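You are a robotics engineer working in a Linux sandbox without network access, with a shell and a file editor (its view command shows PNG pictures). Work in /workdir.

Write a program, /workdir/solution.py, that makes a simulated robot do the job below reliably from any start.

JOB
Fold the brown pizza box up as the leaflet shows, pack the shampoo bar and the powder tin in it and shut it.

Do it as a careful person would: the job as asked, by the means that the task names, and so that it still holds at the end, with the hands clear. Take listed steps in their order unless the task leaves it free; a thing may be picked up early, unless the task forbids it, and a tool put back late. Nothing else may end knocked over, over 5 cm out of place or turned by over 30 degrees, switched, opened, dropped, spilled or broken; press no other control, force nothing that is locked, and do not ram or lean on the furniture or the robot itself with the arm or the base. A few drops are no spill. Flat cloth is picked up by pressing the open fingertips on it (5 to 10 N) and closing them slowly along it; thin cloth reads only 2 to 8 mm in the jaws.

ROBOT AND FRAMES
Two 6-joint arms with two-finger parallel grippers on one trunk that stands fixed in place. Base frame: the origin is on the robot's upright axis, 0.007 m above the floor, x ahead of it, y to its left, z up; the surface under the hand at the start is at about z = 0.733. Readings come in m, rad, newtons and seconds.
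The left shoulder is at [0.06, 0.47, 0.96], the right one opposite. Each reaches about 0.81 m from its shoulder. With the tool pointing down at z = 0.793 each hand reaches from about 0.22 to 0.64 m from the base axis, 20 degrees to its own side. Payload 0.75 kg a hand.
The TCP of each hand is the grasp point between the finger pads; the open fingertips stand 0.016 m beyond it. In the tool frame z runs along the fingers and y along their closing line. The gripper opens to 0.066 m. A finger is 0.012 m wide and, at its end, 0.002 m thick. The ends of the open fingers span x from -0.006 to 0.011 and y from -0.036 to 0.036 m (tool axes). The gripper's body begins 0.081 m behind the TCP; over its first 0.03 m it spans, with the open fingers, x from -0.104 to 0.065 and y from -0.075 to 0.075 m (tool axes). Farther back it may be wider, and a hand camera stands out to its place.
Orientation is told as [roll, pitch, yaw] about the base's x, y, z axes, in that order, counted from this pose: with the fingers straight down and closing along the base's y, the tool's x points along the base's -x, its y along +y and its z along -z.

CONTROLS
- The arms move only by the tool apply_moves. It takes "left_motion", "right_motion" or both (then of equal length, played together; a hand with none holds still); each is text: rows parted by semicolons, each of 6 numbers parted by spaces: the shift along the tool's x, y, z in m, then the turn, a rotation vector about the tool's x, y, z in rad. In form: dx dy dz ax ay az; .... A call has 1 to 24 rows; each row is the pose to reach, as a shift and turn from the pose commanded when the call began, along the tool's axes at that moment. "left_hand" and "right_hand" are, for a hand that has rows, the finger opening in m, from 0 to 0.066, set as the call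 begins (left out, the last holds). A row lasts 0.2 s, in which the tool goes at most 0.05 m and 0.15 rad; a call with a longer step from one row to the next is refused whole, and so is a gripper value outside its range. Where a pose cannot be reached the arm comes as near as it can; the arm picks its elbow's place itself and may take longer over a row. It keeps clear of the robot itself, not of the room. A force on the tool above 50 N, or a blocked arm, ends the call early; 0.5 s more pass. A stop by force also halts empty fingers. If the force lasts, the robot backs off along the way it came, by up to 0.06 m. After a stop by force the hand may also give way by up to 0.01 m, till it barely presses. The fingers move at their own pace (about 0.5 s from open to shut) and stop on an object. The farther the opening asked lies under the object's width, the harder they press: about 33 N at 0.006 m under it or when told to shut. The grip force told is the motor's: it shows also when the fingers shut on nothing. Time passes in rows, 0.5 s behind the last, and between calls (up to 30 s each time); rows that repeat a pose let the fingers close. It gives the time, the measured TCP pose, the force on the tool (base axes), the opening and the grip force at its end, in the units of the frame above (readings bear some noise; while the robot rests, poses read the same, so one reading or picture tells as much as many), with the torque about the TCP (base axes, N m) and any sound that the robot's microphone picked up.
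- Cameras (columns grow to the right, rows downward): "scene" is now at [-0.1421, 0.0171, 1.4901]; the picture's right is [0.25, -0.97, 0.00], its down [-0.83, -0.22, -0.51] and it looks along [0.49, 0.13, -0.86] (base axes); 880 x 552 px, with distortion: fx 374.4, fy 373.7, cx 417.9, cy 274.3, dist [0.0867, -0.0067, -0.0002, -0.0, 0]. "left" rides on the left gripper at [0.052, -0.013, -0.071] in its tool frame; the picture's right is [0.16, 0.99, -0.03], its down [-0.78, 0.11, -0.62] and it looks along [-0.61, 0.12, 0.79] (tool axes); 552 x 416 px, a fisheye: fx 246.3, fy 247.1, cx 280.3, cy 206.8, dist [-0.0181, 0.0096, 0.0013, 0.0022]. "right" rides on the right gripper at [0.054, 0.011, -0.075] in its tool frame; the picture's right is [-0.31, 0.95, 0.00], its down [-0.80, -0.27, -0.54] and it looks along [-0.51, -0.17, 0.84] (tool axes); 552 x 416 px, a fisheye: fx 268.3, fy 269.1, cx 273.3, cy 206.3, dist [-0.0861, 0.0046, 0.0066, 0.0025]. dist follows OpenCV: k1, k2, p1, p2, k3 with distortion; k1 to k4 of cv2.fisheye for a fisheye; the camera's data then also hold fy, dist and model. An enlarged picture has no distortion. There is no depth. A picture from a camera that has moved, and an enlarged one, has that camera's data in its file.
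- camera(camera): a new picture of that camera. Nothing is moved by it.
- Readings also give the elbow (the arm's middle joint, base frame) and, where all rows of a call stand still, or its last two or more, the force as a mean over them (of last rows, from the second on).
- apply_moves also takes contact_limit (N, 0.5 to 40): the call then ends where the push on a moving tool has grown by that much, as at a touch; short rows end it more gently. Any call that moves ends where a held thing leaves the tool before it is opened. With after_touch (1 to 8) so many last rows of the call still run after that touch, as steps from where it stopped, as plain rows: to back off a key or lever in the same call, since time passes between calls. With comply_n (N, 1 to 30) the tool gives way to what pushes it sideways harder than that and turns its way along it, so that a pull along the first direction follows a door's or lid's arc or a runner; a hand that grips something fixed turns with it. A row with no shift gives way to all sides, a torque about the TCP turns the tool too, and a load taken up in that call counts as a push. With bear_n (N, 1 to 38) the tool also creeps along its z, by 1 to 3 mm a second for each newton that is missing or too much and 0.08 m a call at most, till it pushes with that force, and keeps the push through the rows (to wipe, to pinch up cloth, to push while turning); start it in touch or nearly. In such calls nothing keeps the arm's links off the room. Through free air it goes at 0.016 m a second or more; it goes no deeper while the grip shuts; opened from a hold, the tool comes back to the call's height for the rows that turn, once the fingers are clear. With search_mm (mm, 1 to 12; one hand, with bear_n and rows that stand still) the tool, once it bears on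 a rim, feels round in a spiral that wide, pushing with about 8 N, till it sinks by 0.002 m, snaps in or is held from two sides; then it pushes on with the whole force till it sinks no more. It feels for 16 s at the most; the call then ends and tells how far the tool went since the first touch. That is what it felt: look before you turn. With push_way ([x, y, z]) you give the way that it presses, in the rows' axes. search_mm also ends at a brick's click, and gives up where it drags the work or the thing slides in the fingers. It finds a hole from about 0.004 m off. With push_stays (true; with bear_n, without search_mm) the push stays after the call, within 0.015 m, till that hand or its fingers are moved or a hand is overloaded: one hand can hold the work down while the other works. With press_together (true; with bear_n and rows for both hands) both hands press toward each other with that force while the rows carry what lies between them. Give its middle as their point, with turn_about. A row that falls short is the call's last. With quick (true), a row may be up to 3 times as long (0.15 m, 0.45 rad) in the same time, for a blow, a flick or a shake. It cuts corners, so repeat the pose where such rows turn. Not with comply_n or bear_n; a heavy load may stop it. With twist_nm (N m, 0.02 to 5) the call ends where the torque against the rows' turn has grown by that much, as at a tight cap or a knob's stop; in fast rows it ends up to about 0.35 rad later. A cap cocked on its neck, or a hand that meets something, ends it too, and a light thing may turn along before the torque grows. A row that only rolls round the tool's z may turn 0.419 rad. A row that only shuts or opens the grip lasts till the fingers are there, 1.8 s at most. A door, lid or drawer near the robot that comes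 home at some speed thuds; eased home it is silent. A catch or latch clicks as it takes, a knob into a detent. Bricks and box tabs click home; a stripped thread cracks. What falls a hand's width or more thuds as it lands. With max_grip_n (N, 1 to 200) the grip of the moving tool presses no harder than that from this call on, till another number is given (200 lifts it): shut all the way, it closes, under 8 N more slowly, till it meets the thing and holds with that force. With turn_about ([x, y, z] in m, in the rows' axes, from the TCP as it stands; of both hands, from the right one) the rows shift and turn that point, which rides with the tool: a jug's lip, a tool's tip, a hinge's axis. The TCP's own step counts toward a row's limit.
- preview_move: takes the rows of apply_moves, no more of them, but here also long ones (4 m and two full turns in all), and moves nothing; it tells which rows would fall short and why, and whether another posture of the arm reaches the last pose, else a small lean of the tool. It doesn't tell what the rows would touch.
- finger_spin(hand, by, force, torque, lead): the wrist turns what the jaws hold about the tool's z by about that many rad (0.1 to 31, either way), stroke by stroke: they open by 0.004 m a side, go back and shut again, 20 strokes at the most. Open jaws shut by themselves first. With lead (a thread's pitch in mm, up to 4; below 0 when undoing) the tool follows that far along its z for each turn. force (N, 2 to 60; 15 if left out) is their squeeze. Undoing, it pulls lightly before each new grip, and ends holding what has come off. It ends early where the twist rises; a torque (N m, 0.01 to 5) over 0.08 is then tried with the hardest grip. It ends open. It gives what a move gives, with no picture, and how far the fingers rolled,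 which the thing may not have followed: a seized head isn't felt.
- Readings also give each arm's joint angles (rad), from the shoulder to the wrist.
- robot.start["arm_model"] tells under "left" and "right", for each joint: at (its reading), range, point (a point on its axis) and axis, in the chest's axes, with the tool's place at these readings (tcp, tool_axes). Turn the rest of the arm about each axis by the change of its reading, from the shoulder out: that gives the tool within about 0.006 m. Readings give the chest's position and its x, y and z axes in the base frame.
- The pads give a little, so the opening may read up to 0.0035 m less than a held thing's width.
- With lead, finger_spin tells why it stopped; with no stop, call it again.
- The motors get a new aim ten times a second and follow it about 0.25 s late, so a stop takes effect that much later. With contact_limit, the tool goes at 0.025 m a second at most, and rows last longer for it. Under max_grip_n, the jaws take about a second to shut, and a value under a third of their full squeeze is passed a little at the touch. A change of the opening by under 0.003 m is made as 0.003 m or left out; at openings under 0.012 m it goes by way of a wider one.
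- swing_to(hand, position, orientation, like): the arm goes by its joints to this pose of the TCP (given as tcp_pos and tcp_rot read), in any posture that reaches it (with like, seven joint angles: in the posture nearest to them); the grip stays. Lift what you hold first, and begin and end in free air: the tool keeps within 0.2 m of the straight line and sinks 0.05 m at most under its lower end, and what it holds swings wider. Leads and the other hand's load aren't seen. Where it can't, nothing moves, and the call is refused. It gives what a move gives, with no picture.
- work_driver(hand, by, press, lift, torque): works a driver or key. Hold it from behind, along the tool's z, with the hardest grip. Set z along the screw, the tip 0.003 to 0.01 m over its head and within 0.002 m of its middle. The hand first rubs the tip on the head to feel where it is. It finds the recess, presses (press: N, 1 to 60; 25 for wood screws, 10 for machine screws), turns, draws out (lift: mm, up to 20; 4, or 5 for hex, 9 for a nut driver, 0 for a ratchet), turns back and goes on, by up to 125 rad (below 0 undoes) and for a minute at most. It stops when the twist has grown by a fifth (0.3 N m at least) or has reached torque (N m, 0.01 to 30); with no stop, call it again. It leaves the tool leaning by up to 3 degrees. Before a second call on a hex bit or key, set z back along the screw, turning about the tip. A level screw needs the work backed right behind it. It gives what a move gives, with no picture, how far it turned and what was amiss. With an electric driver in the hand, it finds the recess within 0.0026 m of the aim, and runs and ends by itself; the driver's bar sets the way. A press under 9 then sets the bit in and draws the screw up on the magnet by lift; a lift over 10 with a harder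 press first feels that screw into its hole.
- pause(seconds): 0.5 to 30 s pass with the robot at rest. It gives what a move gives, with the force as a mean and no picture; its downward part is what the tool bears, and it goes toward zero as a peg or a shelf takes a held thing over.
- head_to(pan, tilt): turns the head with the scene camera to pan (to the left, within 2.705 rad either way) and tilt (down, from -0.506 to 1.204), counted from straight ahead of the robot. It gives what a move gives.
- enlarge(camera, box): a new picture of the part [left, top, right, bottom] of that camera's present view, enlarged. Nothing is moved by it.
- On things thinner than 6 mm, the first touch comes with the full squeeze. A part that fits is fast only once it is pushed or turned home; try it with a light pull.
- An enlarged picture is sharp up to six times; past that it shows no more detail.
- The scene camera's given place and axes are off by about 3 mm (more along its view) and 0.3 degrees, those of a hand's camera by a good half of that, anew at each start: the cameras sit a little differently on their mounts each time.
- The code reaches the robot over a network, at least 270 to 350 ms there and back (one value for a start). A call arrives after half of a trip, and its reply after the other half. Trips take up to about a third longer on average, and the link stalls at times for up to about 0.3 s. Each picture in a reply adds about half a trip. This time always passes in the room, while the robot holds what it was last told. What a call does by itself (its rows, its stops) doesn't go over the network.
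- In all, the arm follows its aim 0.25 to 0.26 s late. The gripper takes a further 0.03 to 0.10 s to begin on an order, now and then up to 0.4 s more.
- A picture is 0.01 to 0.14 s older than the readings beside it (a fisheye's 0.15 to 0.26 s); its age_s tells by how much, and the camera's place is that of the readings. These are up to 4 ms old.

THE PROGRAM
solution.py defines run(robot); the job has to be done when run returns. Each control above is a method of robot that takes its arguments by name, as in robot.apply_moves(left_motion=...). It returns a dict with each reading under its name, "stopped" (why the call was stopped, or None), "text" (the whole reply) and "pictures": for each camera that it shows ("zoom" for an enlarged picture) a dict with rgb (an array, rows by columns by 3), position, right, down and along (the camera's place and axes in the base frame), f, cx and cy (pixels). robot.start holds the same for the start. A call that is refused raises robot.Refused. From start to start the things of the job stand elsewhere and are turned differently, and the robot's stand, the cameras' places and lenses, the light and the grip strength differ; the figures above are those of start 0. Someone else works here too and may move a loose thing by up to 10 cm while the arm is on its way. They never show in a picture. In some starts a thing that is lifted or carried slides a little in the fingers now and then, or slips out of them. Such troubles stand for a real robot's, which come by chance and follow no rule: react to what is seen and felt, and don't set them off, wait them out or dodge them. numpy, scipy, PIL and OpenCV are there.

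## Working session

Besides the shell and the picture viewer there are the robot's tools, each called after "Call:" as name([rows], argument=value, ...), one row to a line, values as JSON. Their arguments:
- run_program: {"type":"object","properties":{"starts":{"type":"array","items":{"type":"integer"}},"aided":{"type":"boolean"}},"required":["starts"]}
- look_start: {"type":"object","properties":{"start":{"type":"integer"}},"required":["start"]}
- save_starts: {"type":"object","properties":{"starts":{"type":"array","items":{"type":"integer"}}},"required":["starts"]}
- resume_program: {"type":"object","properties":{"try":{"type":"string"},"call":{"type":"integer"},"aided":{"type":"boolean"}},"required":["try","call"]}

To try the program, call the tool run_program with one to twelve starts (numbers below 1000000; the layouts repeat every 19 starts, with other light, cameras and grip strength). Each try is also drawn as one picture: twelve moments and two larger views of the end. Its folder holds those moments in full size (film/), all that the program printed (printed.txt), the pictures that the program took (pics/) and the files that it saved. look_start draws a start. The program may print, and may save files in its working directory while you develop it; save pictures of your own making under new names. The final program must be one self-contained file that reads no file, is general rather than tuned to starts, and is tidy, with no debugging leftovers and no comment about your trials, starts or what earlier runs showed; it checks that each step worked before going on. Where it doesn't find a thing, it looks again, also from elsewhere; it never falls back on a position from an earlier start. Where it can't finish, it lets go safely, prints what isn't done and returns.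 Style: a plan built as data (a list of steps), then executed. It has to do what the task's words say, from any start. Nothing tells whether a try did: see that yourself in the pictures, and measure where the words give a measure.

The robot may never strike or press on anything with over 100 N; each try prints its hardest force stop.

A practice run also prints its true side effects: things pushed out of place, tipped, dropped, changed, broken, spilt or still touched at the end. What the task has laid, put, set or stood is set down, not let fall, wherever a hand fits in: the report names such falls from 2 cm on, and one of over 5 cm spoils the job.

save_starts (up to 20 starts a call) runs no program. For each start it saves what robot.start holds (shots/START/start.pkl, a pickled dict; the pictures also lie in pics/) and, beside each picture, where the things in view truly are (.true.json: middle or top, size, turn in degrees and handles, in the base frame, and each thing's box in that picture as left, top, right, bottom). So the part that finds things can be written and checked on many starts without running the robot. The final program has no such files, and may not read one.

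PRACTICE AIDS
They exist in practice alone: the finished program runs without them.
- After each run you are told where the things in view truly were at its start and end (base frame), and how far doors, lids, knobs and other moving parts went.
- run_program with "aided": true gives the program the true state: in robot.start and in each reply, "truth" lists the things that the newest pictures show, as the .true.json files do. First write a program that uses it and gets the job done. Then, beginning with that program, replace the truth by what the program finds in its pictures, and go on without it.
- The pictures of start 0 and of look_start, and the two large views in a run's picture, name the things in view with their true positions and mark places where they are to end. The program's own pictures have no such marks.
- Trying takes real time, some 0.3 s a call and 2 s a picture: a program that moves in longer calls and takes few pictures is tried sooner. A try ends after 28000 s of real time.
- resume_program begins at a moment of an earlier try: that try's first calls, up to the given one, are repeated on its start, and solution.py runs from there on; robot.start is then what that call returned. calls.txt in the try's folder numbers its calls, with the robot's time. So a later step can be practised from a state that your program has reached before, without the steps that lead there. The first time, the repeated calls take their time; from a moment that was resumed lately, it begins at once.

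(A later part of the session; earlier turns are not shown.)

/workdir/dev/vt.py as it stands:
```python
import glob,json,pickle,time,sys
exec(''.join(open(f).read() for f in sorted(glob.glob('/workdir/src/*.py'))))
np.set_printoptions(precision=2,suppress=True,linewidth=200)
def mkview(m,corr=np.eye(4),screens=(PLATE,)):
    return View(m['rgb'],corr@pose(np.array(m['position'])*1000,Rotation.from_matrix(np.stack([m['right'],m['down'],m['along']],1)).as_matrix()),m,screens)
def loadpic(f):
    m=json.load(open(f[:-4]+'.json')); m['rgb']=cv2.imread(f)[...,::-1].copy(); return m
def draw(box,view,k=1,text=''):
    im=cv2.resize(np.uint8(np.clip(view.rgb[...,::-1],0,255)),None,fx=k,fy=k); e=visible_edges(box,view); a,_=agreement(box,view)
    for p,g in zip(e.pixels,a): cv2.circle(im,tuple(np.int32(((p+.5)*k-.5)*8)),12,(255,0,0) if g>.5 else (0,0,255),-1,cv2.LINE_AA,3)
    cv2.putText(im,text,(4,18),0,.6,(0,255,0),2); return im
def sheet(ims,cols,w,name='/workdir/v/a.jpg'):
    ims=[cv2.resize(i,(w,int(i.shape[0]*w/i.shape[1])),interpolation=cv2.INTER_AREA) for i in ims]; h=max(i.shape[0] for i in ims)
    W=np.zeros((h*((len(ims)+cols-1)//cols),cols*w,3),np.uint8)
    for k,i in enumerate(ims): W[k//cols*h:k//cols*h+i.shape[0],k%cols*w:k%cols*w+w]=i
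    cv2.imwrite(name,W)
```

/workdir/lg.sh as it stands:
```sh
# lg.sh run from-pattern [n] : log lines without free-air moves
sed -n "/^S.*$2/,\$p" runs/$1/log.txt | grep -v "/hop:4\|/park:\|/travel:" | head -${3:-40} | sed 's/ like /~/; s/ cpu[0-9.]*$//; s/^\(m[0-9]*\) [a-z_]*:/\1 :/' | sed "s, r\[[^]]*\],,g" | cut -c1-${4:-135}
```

```bash
cd /workdir && for s in 3 4 14 12; do echo "== $s"; sh lg.sh 068_start$s "see that" 10 150 | grep "^L"; done; for s in 13 1 6; do echo "== $s"; sh lg.sh 068_start$s "roll and" 400 170 | grep "^L.*fw\|HEARD" | head -12; done; echo; sh lg.sh 068_start2 "shut the lid" 400 170 | grep "^L\|^S"; cat dev/lk.py
```

```text
== 3
L572 pic119 err[-0.2  1.9  0.7] ~0.89
L579 pic120 err[-0.1  1.6  0.7] fw 91/89 roll 56/90~0.88
L580 pic121 err[-0.1  0.9  0.6] fw 93/89 roll 56/90~0.88
== 4
L576 pic118 err[ 0.1 -0.  -0. ] ~0.93
L583 pic119 err[ 0.2 -0.4  0. ] fw 89/89 roll 75/90~0.93
L584 pic120 err[ 0.2 -0.4  0. ] fw 89/89 roll 75/90~0.93
== 14
L528 pic109 err[2.1 0.1 0.4] ~0.88
L535 pic110 err[ 2.5 -0.4 -0.3] fw 88/89 roll 60/90~0.88
L536 pic111 err[ 2.5 -0.4 -0.3] fw 88/89 roll 61/90~0.88
== 12
L634 pic132 err[ 3.   0.6 -0. ] ~0.86
L641 pic133 err[ 2.7  0.3 -0.6] fw 87/89 roll 61/90~0.90
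L642 pic134 err[ 2.7  0.5 -0.6] fw 87/89 roll 73/90~0.92
== 13
L367 pic78 err[0.5 3.8 0.2] fw 29/33 roll 4/1~0.85
m410 :29 l [-53.8 63 42.5] e[-1.8 5 -4.5] w0.0 F[4 -9 28] top=81 HEARD click, click
L420 pic81 err[ 1.4  3.9 -0. ] fw 89/89 roll 74/90~0.95
L428 pic83 err[ 0.6  3.  -0.2] fw 90/89 roll 75/90~0.93
L474 pic85 err[ 1.1  3.  -0.3] fw 90/90 roll 57/90~0.93
L482 pic87 err[ 0.8  3.8 -0.1] fw 90/89 roll 57/90~0.92
L528 pic89 err[0.7 4.  0.1] fw 91/89 roll 57/90~0.93
L536 pic91 err[0.9 3.1 0.5] fw 91/89 roll 57/90~0.92
L582 pic93 err[ 0.9  3.6 -0.4] fw 91/89 roll 57/90~0.94
== 1
L350 pic73 err[1.6 3.1 0.3] fw 28/31 roll 3/1~0.87
m393 :29 l [-51.2 65.5 45 ] e[0.8 7.5 -2 ] w0.0 F[4 -10 28] top=85 box[370 -216 751 180] HEARD click, click
L403 pic76 err[1.7 3.1 0.3] fw 91/89 roll 55/90~0.94
L411 pic78 err[ 1.5  2.5 -0.1] fw 91/89 roll 56/90~0.92
L457 pic80 err[ 1.1  2.6 -0.3] fw 91/89 roll 55/90~0.92
L465 pic82 err[ 1.6  2.7 -0.5] fw 91/89 roll 56/90~0.91
L511 pic84 err[ 2.   2.9 -0.3] fw 92/90 roll 56/89~0.93
L519 pic86 err[ 1.7  2.1 -0.4] fw 91/90 roll 56/89~0.91
L565 pic88 err[ 1.4  2.7 -0.4] fw 92/90 roll 56/89~0.94
== 6
L361 pic78 err[ 0.5 -1.9 -0.3] fw 37/40 roll 3/1~0.89
m397 :29 l [-53.7 62.5 41.3] e[-1.7 4.5 -5.7] w0.0 F[2 -7 23] top=88 box[373 -170 743 -179] HEARD click, click
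L407 pic81 err[ 0.2 -1.9 -0.3] fw 91/89 roll 58/90~0.94
L415 pic83 err[ 0.2 -2.   0.1] fw 91/89 roll 56/90~0.91
L461 pic85 err[-0.2 -2.1 -0.4] fw 92/89 roll 59/90~0.96
L469 pic87 err[-0.7 -2.2  0. ] fw 90/89 roll 56/90~0.92
L515 pic89 err[ 0.3 -2.2  0.1] fw 91/90 roll 58/89~0.95
L523 pic91 err[-0.2 -2.4  0.1] fw 91/90 roll 60/89~0.92
L569 pic93 err[ 0.  -2.1 -0.5] fw 91/90 roll 58/89~0.95

S696 t1416 shut the lid | [368. -43. 741.] -177.0 top=91 fs=89 ns=89 ffe=90 nfe=90 fbe=82 nbe=82 fw=89 roll=90 bw=48 lid=29 fwi=90 nwi=94 flap=60
L699 pic154 err[-0.7  1.3  0.5] ~0.76
L704 pic155 err[-1.8  2.4  0.3] lid 60/58 flap 61/60~0.70
L711 pic156 err[-1.2 -0.2  0.1] flap 93/92~0.68
L725 pic157 err[-1.4 -0.   0. ] lid 92/95 bw 90/88 flap 68/85~0.86
L729 pic158 err[-1.4 -0.   0. ] ~0.88
L734 pic159 err[-1.4 -0.1  0. ] ~0.89
L739 pic160 err[-1.4  4.   0.1] lid 82/95 flap 79/83~0.73
L746 pic161 err[-1.6  3.7 -0.3] flap 81/83~0.88
L760 pic162 err[-1.3 -0.1 -0.3] lid 92/95 bw 90/88 flap 67/83~0.88
L764 pic163 err[-1.3 -0.  -0.3] ~0.90
L769 pic164 err[-1.3 -0.5 -0.2] ~0.91
L774 pic165 err[-1.4  3.6 -0.1] lid 80/95 flap 78/84~0.75
L781 pic166 err[-1.4  2.9  0.5] flap 72/84~0.90
L784 pic167 err[-1.3  2.9  0.5] lid 76/95 flap 79/84~0.73
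L791 pic168 err[-1.3  3.2  0.1] flap 77/84~0.89
L805 pic169 err[-1.1 -0.5  0. ] lid 92/95 bw 89/88 flap 66/84~0.88
S807 t1704 end | [363. -25. 741.] -178.0 top=95 fs=90 ns=90 ffe=90 nfe=90 fbe=89 nbe=89 fw=90 roll=90 bw=88 lid=95 fwi=89 nwi=93 flap=84 cpu 137
# python dev/lk.py run cols width pic... : pictures with the fitted box drawn in (suffix t: true angles, c: clutter)
exec(open('/workdir/dev/vt.py').read())
def allviews(run): return pickle.load(open(f'/workdir/runs/{run}/views.pkl','rb'))
def getview(run,n):
    A=allviews(run); V=A[n]; f=sorted(glob.glob(f'/workdir/runs/{run}/pics/*.png'),key=lambda g:int(g.split('/')[-1].split('_')[0]))[n-1-max(A)]
    return mkview(loadpic(f),V[0],V[1]),V
if __name__=='__main__':
    ims=[]
    for n in sys.argv[4:]:
        run=sys.argv[1]
        if ':' in n: s,n=n.split(':'); run=run.split('_')[0]+'_start'+s
        v,V=getview(run,int(n.strip('tc'))); b=Box(*(V[3] if len(V)>3 else V[2]))
        if 't' in n: b=b.folded(V[5])
        ims.append(draw(b,v,1,f'{run} {n} {likeness(b,v):.2f}'))
        if 'c' in n:
            class J: box=b; close_up_around=lambda s,*a,**k:v; level=lambda s,h:b.place[2,3]
            c=clutter(J())
            for u in v.project(np.c_[c,np.full(len(c),b.place[2,3])]): cv2.circle(ims[-1],tuple(np.int32(u)),1,(0,0,255),-1)
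    sheet(ims,int(sys.argv[2]),int(sys.argv[3]))
```

```bash
cd /workdir && sh lg.sh 068_start8 "raise the front" 70 150 | cut -c1-150; cat runs/068_start8/printed.txt | head
```

```text
S349 t719 raise the front wall | [ 388. -158.  743.] -163.0 top=-0 fs=76 ns=81 ffe=80 nfe=80 fbe=81 nbe=81
L350 pic78 err[-1.6  3.8 -0.3] ~0.94
m351 :15/unpin:2 l [24.3 164.1 4.8] e[-1.6 -2.3 1.8] w56.0 F[-2 2 0]
m352 :15/unpin:3 l [24.9 165.7 77.5] e[-1 -0.6 -2.5] w56.0 F[0 1 -4]
m353 :16/take_side:3 r [-84.4 -15.4 88.8] e[4.1 -2.4 20.8] w50.3 F[4 4 -3]
m354 :16/take_side:3 r [-87.5 -15.9 70.2] e[1 -2.9 2.2] w50.3 F[1 2 1]
m355 :16/take_side:3 r [-87.5 -14.9 67.8] e[1 -1.9 -0.2] w50.3 F[-4 -4 0]
L356 pic79 err[-1.6  3.9 -0.3] ~0.93
m357 :16/take_side:3 r [-89.2 -13.9 14.9] e[-0.7 -0.9 1.9] w50.3 F[1 0 2]
m358 :16/take_side:3 r [-81.5 -12.8 15.2] e[0 0.2 2.2] w2.0 F[-4 -4 1] ns=90 box[388 -156 743 -163]
m360 :17/hop:5 l [-52.5 189.1 51.2] e[1.1 1.2 -0.2] w34.0 F[-3 5 4]
L361 pic80 err[-1.1  2.5 -0.2] ~0.85
m362 :20 r [-79.8 -12.3 29.5] e[2.4 1.1 2.5] w2.0 F[0 0 -5] ns=85 box[390 -155 752 -163]
m363 :21 l [-51.7 180 18.6] e[1.9 0.1 -0.7] w34.0 F[-3 4 3]
m364 :22 l [-51.7 176.3 12.8] e[2 0.4 -0.1] w34.0 F[-2 5 3]
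m365 :23 l [-49.3 153.6 10 ] e[4.3 1.7 -2.9] w34.4 F[-4 9 5] box[392 -158 752 -164]
m366 :24 l [-51.1 147.1 37.8] e[2.5 1.7 -5.3] w34.3 F[0 1 -5] r [-80.7 -15.6 14.7] e[1.5 -2.3 1.7] w2.0 F[-1 -1 10] ns=90 fw=15 roll=7 top=8 box[390 -
m367 :26 l [-49.7 118.5 71.5] e[3.9 3.8 -3.8] w34.4 F[-5 10 2] nfe=85 fw=41 roll=9 top=9
m368 :28 l [-36.4 67 89.6] e[3 1.8 -3 ] w34.2 F[-7 9 2] r [-76.6 -4.4 13.9] e[0.7 -4.7 0.9] w2.0 F[0 -4 10] fs=74 ffe=89 nfe=90 fw=88 roll=6 top=7 box
m369 :33 l [-49.4 122 129.8] e[2.8 -0.5 -1.6] w34.0 F[5 -8 -2] ffe=80 nfe=86 fw=42 roll=1 top=1
m370 :34/leave_wall:1 r [-82.1 -10.9 16.8] e[0.1 2.5 3.8] w44.1 F[2 0 -4] ns=81 nfe=80
m371 :34/leave_wall:2 r [-84.6 -10.1 82.5] e[-2.4 3.3 2.5] w44.1 F[0 -1 -4]
L372 pic81 err[-0.7  3.5 -0.3] fw 41/42~0.92
S372 t767 roll and lock the front wall | [ 394. -155.  743.] -171.0 top=1 fs=74 ns=81 ffe=80 nfe=80 fbe=80 nbe=81 fw=42 roll=1
m373 :3/take_side:3 r [-90.6 -11.9 69.8] e[-2.1 1.1 1.8] w50.1 F[1 0 4]
m374 :3/take_side:3 r [-92.2 -11.1 67.3] e[-3.7 1.9 -0.7] w50.1 F[-3 -3 1]
L375 pic82 err[-0.5  3.4 -0.3] ~0.93
m376 :3/take_side:3 r [-89 -12.3 15.6] e[-0.5 0.7 2.6] w50.1 F[2 1 2]
m377 :3/take_side:3 r [-78.5 -14.7 15.7] e[3 -1.7 2.7] w2.0 F[-4 -3 2] ns=89 nfe=86 box[398 -157 743 -171]
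m378 :3/bring_to_goal:1 r [-79.8 -13.1 15.8] e[2.6 -2.1 2.8] w2.0 F[-3 -3 2] box[396 -154 743 -169]
m379 :4 r [-78.9 -14.6 15.5] e[2.6 -1.6 2.5] w2.0 F[2 -1 6]
L380 pic83 err[-0.6  3.4 -0.5] fw 38/41 roll 3/1~0.88
m381 :7/turn_over:17 l [-53 178.6 114.6] e[2 0.1 -0.4] w0.0 F[1 0 4]
m382 :7/turn_over:17 l [-54.4 181.2 111.1] e[0.6 2.6 -3.9] w0.0 F[-4 6 1]
m383 :7/turn_over:18 l [-52.7 174.5 60.6] e[2.3 -4.1 4.1] w0.0 F[2 -1 3]
m384 :7/turn_over:19 l [-52 66.4 84.9] e[3 -0.3 -0.7] w0.0 F[-4 10 1] ffe=92 nfe=90 fw=91 roll=10 top=10
m385 :7/turn_over:20 l [-51.3 45.6 74.5] e[3.7 -0.5 -1.3] w0.0 F[-5 16 1] ffe=100 nfe=95 roll=24 top=36
m386 :7/turn_over:21 l [-50.3 38 62.9] e[4.7 -5.8 7.1] w0.0 F[-3 7 7] fs=79 ffe=108 nfe=90 roll=37 top=61
m387 :7/turn_over:21 l [-50.6 39 58 ] e[4.4 -4.8 6.2] w0.0 F[-2 2 8] fs=82 fw=86 roll=42 top=72
m388 :7/turn_over:24 r [-82.1 -9 17 ] e[2.9 1.1 4 ] w43.4 F[1 1 -3] fs=84 ns=87 fw=84 roll=45 top=77
m389 :7/turn_over:24 r [-82.2 -9.6 82.7] e[2.8 0.5 2.7] w43.4 F[0 0 -4]
m390 :7/turn_over:25 r [88.4 -18.7 65.3] e[-0.1 -5.7 -2.7] w50.4 F[-5 -2 2]
m391 :7/turn_over:25 r [89.7 -15.2 67.9] e[1.2 -2.2 -0.1] w50.4 F[-7 -4 2]
L392 pic84 err[-0.9  3.9 -0.2] ~0.93
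m393 :7/turn_over:25 r [89.3 -14.3 13.8] e[0.8 -1.3 0.8] w50.4 F[2 0 3] fs=86 roll=46 top=81
m394 :7/turn_over:25 r [83.1 -13.1 13.3] e[1.6 -0.1 0.3] w2.0 F[9 4 0] fs=90 ns=89 ffe=89 roll=50 top=89 box[398 -152 743 -170]
m395 :7/turn_over:26 r [82.3 -13.6 13.2] e[0.8 -0.6 0.2] w2.0 F[0 -1 6]
m396 :7/turn_over:27 l [-50.9 44.2 64.1] e[4.1 -1.5 1 ] w0.0 F[4 -11 -3] ns=85 roll=39 top=73
m397 :7/turn_over:28 l [-51.1 43.1 56.1] e[3.9 -0.7 0.3] w0.0 F[-4 9 3] ns=87 fw=81 roll=46 top=84
m398 :7/turn_over:28 l [-51.1 42.6 47.9] e[3.9 -1.2 2.1] w0.0 F[-1 -2 8] ns=90 roll=52 top=94
m399 :10/leave_wall:1 r [80.4 -10.4 11.4] e[-1.1 2.6 -1.6] w44.2 F[-1 0 -4]
m400 :10/leave_wall:2 r [82.6 -10 76.5] e[1.1 3 -3.5] w44.2 F[0 1 -4]
m402 :13/hop:5 r [44.8 14.1 77 ] e[-0.2 4.1 -3 ] w54.2 F[-8 -7 0] top=94
L403 pic85 err[-0.9  4.1 -0.3] ~0.94
m404 :19/ease_off:2 r [42.5 11.6 82.5] e[-2.3 2.6 -1.6] w54.2 F[4 3 -3]
m405 :19/open_wide:1 r [43.2 11.9 85 ] e[-1.5 2.9 1 ] w65.9 F[2 3 -2]
m406 :19/draw_back:1 r [59.7 -1.3 158.2] e[2.8 -1.8 1.4] w65.9 F[0 0 -4]
m407 :19/rise:1 r [58.4 -0.4 201.5] e[1.5 -0.9 1.5] w65.9 F[0 0 -4]
m408 :19/unwind:8 r [-154.2 -328.7 281.1] e[-0.6 -0.7 2.4] w65.9 F[6 0 1]
m409 :19/settle:4 r [-153.9 -328.4 278.4] e[-0.3 -0.4 -0.3] w65.9 F[-4 0 -4]
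m410 :19/ease_off:2 l [-52.1 38.2 51.9] e[3.2 -4.3 3.1] w0.0 F[-1 1 -1] roll=49 top=90 box[397 -155 743 -170]
m411 :19/open_wide:1 l [-51.9 37.2 53 ] e[3.4 -5.2 4.2] w65.9 F[1 -2 -1] ns=88 box[378 -175 743 -165]
m412 :19/draw_back:1 l [-71.1 61.8 115.4] e[2.7 -2.6 0.7] w65.9 F[3 -11 -3] fs=76 ns=81 ffe=80 nfe=80 fw=50 roll=28 top=55 box[382 -199 743 -161]
m413 :19/rise:1 l [-72.2 63.3 197.6] e[1.6 -1.1 -2.4] w65.9 F[0 2 -4]
m414 :19/unwind:8 l [11 651.8 276 ] e[-3.1 -6 -2.7] w65.9 F[-4 -2 -4]
m415 :19/settle:4 l [11.9 653.5 275.3] e[-2.2 -4.3 -3.4] w65.9 F[-4 0 -4]
L418 pic88 err[-1.3  4.3 -0.4] fw 51/50 roll 47/28~0.91
m419 :3/take_side:3 r [-91.2 -16.5 67.1] e[-2.7 -3.5 -0.9] w50.0 F[2 1 3]
m420 :3/take_side:3 r [-91.7 -15.6 66.4] e[-3.2 -2.6 -1.6] w50.0 F[-5 -3 0]
L421 pic89 err[-1.3  4.3 -0.4] ~0.89
Trying to roll and lock the front wall: the work is out of reach of the right hand.
Trying to roll and lock the front wall: the work is out of reach of the right hand.
Trying to roll and lock the front wall: the work is out of reach of the right hand.
Trying to roll and lock the front wall: the work is out of reach of the right hand.
Not done: roll and lock the front wall; raise the back wall; fold the near wing; crease the near wing; fold the far wing; crease the far wing; fold the flap; see that the front wall holds; pack the bar; pack the tin; crease the lid; shut the lid.
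```

```bash
cd /workdir && python dev/lk.py 068_start8 2 700 81 83 85 88 && ls runs/068_start8/film | head -20 && python - <<'E'
import cv2
a=cv2.imread('/workdir/shots/8/pics/000_scene.png'); cv2.imwrite('/workdir/v/b.jpg',a)
E
grep "^S" runs/068_start8/log.txt | cut -c1-110
```

```text
00_0s.png
01_36s.png
02_94s.png
03_135s.png
04_182s.png
05_283s.png
06_392s.png
07_599s.png
08_706s.png
09_827s.png
10_1000s.png
11_1136s.png
S0 t0 find the flat box | [ 430. -122.  743.] -145.0 top=-0 
S8 t12 calibrate on it | [ 430. -122.  743.] -145.0 top=-0 
S64 t151 raise the far side | [ 430. -122.  743.] -145.0 top=-0 
S137 t298 crease the far side | [ 376. -224.  743.] -155.0 top=0 fs=71 nfe=1 fw=1
S172 t361 raise the near side | [ 385. -194.  743.] -176.0 top=-0 fs=76 ffe=-1 nfe=1 fbe=-1
S229 t474 crease the near side | [ 414. -188.  743.] -176.0 top=-0 fs=75 ns=69 ffe=-1 fbe=-1
S267 t539 fold the far front ear in | [ 408. -144.  743.] -177.0 top=-0 fs=76 ns=80 ffe=-1 nfe=-9 fbe=-1 nbe=-
S300 t612 fold the far back ear in | [ 382. -159.  743.] -164.0 top=1 fs=74 ns=80 ffe=80 nfe=-9 fbe=-1 nbe=-9 
S314 t642 fold the near front ear in | [ 384. -158.  743.] -163.0 top=-0 fs=76 ns=80 ffe=80 nfe=-9 fbe=81 nbe=
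S335 t687 fold the near back ear in | [ 388. -158.  743.] -163.0 top=0 fs=76 ns=79 ffe=80 nfe=80 fbe=81 nbe=-9
S349 t719 raise the front wall | [ 388. -158.  743.] -163.0 top=-0 fs=76 ns=81 ffe=80 nfe=80 fbe=81 nbe=81
S372 t767 roll and lock the front wall | [ 394. -155.  743.] -171.0 top=1 fs=74 ns=81 ffe=80 nfe=80 fbe=80 nbe
S555 t1136 end | [ 382. -190.  743.] -161.0 top=57 fs=76 ns=81 ffe=80 nfe=80 fbe=80 nbe=80 fw=50 roll=29 cpu 7
```

View /workdir/v/b.jpg

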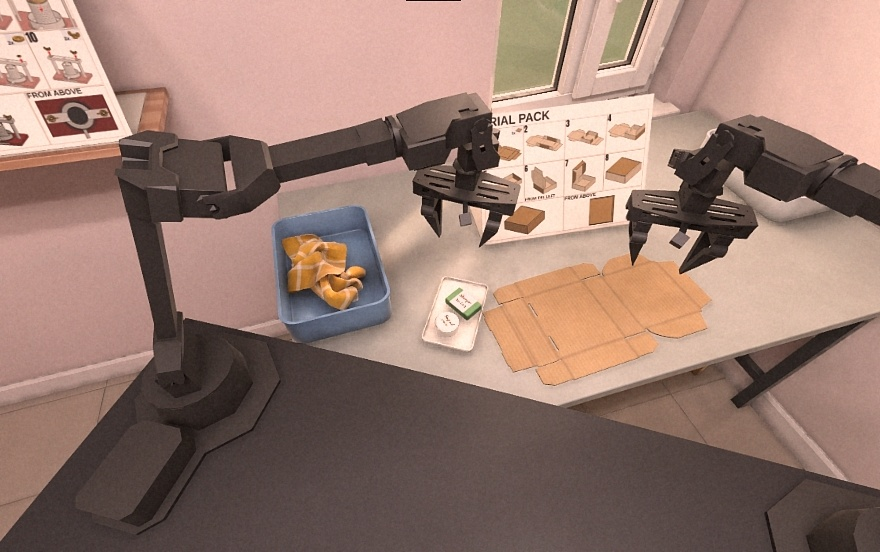

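View /workdir/v/a.jpg

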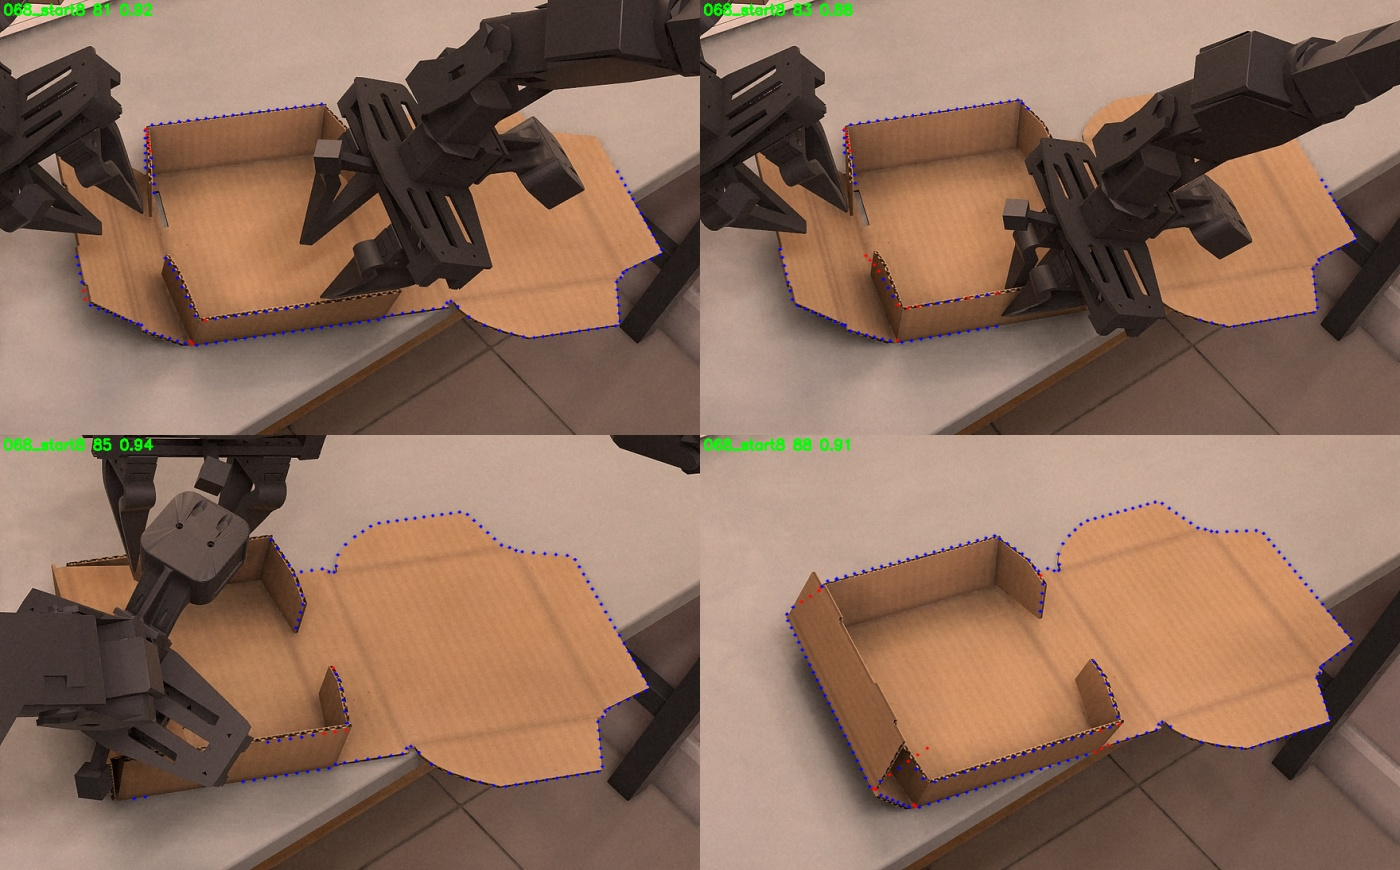

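```bash
cd /workdir && sh lg.sh 068_start7 "raise the back" 26 170 | cut -c1-170; grep "^S" runs/068_start7/log.txt | cut -c1-100 | tail -5
```

```text
S422 t828 raise the back wall | [ 355. -166.  737.] 157.0 top=84 fs=89 ns=89 ffe=90 nfe=90 fbe=80 nbe=80 fw=89 roll=90
m423 :3/take_wall:3 r [0.8 70.4 65.2] e[0.8 -2.6 -2.8] w49.8 F[-3 -4 2]
m424 :3/take_wall:3 r [1.6 72 66.7] e[1.6 -1 -1.3] w49.8 F[-5 -7 1]
L425 pic85 err[5.1 8.8 0.6] ~0.96
m426 :3/take_wall:5 r [0.4 75.1 18.8] e[0.4 2.1 0.8] w49.8 F[2 1 2]
m427 :3/take_wall:6 r [0.5 75.1 18.1] e[0.5 2.1 0.1] w8.5 F[2 2 4] box[355 -165 737 157]
m428 :6 r [2.4 -96.7 151.8] e[2.4 4.2 1.8] w8.8 F[-2 0 11] fbe=90 nbe=90 fw=90 bw=88 box[323 -241 814 157]
m429 :7 r [1.4 74.2 19.5] e[1.4 1.2 1.5] w8.5 F[-6 -6 3] fbe=80 nbe=80 bw=13 lid=-3 box[354 -165 738 157]
m430 :9/leave_wall:1 r [0.3 73.6 18.3] e[0.3 0.6 0.3] w44.5 F[-6 -6 2] bw=16 box[354 -165 741 157]
m431 :9/leave_wall:2 r [1.1 74.2 77.8] e[1.1 1.2 -2.2] w44.5 F[1 -1 -3]
m432 :10/clear_view:4 r [2.6 73.6 228.8] e[2.6 0.6 -1.2] w44.5 F[-1 0 -4]
m433 :10/clear_view:5 r [73.5 -337.2 287.7] e[-1.4 0.6 1.2] w44.5 F[3 1 0]
L434 pic86 err[7.6 6.7 0.9] bw 9/16~0.88
m435 :3/take_wall:3 r [-0.4 68.6 66.3] e[-0.4 -4.4 -1.7] w50.5 F[-4 -6 1]
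m436 :3/take_wall:3 r [1.1 72.5 68.5] e[1.1 -0.5 0.5] w50.5 F[-6 -7 1]
L437 pic87 err[7.3 7.  0.9] ~0.91
m438 :3/take_wall:5 r [1 74.8 18.7] e[1 1.8 0.7] w50.5 F[2 1 3]
m439 :3/take_wall:6 r [0.9 74.1 17.5] e[0.9 1.1 -0.5] w8.5 F[0 0 2]
m440 :6 r [0.2 -97.4 151.2] e[0.2 3.5 1.2] w8.5 F[-2 0 12] fbe=90 nbe=90 bw=90 lid=0 box[318 -246 814 157]
m441 :7 r [0 74.7 18.8] e[0 1.7 0.8] w8.5 F[-5 -7 2] fbe=80 nbe=80 bw=14 lid=-3 box[352 -164 739 157]
m442 :9/leave_wall:1 r [0.4 74.9 18.5] e[0.4 1.9 0.5] w44.5 F[-4 -5 2] bw=18 box[352 -164 743 157]
m443 :9/leave_wall:2 r [0.7 73.5 78.4] e[0.7 0.5 -1.6] w44.5 F[0 -1 -4]
m444 :10/clear_view:4 r [0.9 75.2 228.5] e[0.9 2.2 -1.5] w44.5 F[1 -1 -3]
m445 :10/clear_view:5 r [68.5 -338.6 286.1] e[-3.4 -0.7 -0.5] w44.5 F[5 0 2]
L446 pic88 err[ 8.5  5.8 -1.5] bw 17/18~0.75
m447 :3/take_wall:3 r [-1.3 70.3 65.1] e[-1.3 -2.7 -2.9] w50.5 F[-5 -7 2]
S330 t650 fold the near back ear in | [ 355. -189.  737.] 177.0 top=-0 fs=80 ns=78 ffe=81 nfe=78 fbe
S344 t681 raise the front wall | [ 356. -189.  737.] 177.0 top=-0 fs=80 ns=80 ffe=81 nfe=78 fbe=80 n
S366 t726 roll and lock the front wall | [ 363. -186.  737.] 171.0 top=1 fs=78 ns=81 ffe=81 nfe=78 f
S422 t828 raise the back wall | [ 355. -166.  737.] 157.0 top=84 fs=89 ns=89 ffe=90 nfe=90 fbe=80 nb
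S472 t965 end | [ 345. -163.  741.] 155.0 top=87 fs=89 ns=89 ffe=90 nfe=90 fbe=80 nbe=80 fw=89 roll=
```

```bash
cd /workdir && sh lg.sh 068_start15 "crease the near side" 48 170 | cut -c1-170
```

```text
S244 t468 crease the near side | [ 401. -185.  733.] -178.0 top=-0 fs=76 ns=62 ffe=-1 fbe=-1
L245 pic53 err[-5.3  5.3  0.7] ~0.93
m247 :12/hop:5 r [-82.3 -0.8 68.5] e[-0.8 -0.8 -1.5] w65.9 F[-4 -4 2]
L248 pic54 err[-5.3  5.3  0.7] ~0.94
m249 :14 r [-81.8 1.9 15.8] e[-0.3 1.9 1.8] w65.9 F[1 1 2]
m250 :15 r [-75.3 -0.5 5.5] e[1.1 -0.5 0.8] w65.9 F[-5 -4 2]
m251 :16 r [-74.9 -0.2 5 ] e[1.6 -0.2 0.3] w65.9 F[-1 1 18]
m252 :19/bend:5 r [-71.3 -1.4 5.1] e[-4.9 -1.2 0.3] w46.2 F[-10 -6 23] ns=76
m253 :19/bend:5 r [-68.6 -1.4 7.5] e[-4.4 -1.2 0.3] w41.8 F[-10 -6 24] ns=88
m254 :19/bend:5 r [-65.8 -1.2 9.3] e[-4.2 -1 0 ] w37.0 F[-12 -9 25] ns=99
m255 :19/bend:5 r [-62.9 -1 11.2] e[-4 -0.8 0.1] w33.7 F[-13 -11 28] ns=110
m256 :19/bend:5 r [-59.3 -0.7 12 ] e[-3.3 -0.5 -0.2] w28.1 F[-16 -12 30] ns=124
m257 :19/bend:5 r [-57.2 -0.1 12.1] e[-4.2 0.1 -0.6] w23.3 F[-19 -14 32] ns=134
m258 :19/bend:5 r [-54.5 -0.1 12 ] e[-4.3 0.1 0.1] w20.4 F[-19 -15 35] ns=141 nfe=-14 nbe=-14
m259 :21/bend:5 r [-55.1 1.2 15.3] e[-0.8 1.4 2.6] w28.5 F[4 3 4] ns=128 nfe=0 nbe=0 box[403 -184 733 -178] STOP stopped in row 2 (right hand): the force on the tool pass
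m260 :19/ease_off:2 r [-53.3 1.2 30 ] e[1.8 -0 -2.3] w22.6 F[7 6 -6] ns=138 nfe=-6 nbe=-6 box[403 -184 751 -178]
m261 :19/open_wide:1 r [-53.5 1.3 30.8] e[1.7 0.1 -1.5] w65.9 F[10 6 -6] ns=79 nfe=-0 nbe=-0 box[417 -184 738 -178]
m262 :19/draw_back:1 r [-17.2 -1 88.8] e[0.7 -2.3 -1.8] w65.9 F[-10 -6 2] box[453 -185 802 -178]
m263 :19/rise:1 r [-18.6 -1.5 197.8] e[-0.7 -2.8 -2.2] w65.9 F[-1 0 -4] box[452 -186 914 -178]
m264 :19/unwind:8 r [-113.5 -314.8 285.9] e[-2.9 -1.3 -1.4] w65.9 F[4 -2 2] bw=-9 lid=-6 box[301 -562 1059 88]
m265 :19/settle:4 r [-114.2 -313.9 281.7] e[-3.6 -0.5 -5.6] w65.9 F[-5 -1 -4] box[300 -561 1055 89]
m266 :19/unwind:8 l [-65 687.9 287 ] e[-1.2 2.4 -0.3] w65.9 F[-4 0 -3]
m267 :19/settle:4 l [-65.4 685.2 286.5] e[-1.5 -0.2 -0.8] w65.9 F[-4 1 -4]
m274 :19/settle:4 r [-667.8 -1081.9 287.9] e[0.9 0.7 0.6] w65.9 F[-4 -2 -4] box[305 -559 1062 89]
m275 :19/settle:4 l [-366.5 -129.9 285.2] e[0.7 -0.8 -2.1] w65.9 F[-4 0 -3]
m282 :19/settle:4 r [-492.8 -1186.8 287.8] e[-0.9 -2.1 0.5] w65.9 F[-5 -1 -4] box[303 -562 1062 91]
m283 :19/settle:4 l [-366 -192.1 288.2] e[0.3 0.5 0.9] w65.9 F[-5 0 -3]
m290 :19/settle:4 r [181.6 -1295.5 287.1] e[0 2.3 -0.2] w65.9 F[-6 -1 -4] box[305 -558 1061 90]
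m291 :19/settle:4 l [-307.6 -426.6 287.9] e[0.4 -0.8 0.6] w65.9 F[-4 0 -3]
m292 :25/_run_code:23 r [181.3 -1299 286.4] e[-0.3 -1.2 -1 ] w65.9 F[-5 0 -4] box[303 -560 1060 90]
m293 :25/_run_code:23 l [-307.5 -425.8 286.5] e[0.5 0.1 -0.9] w65.9 F[-4 0 -4]
S293 t548 end | [ 303. -560. 1060.] 90.0 top=-0 fs=76 ns=78 ffe=-1 fbe=-1 bw=-9 lid=-6 cpu 55
```

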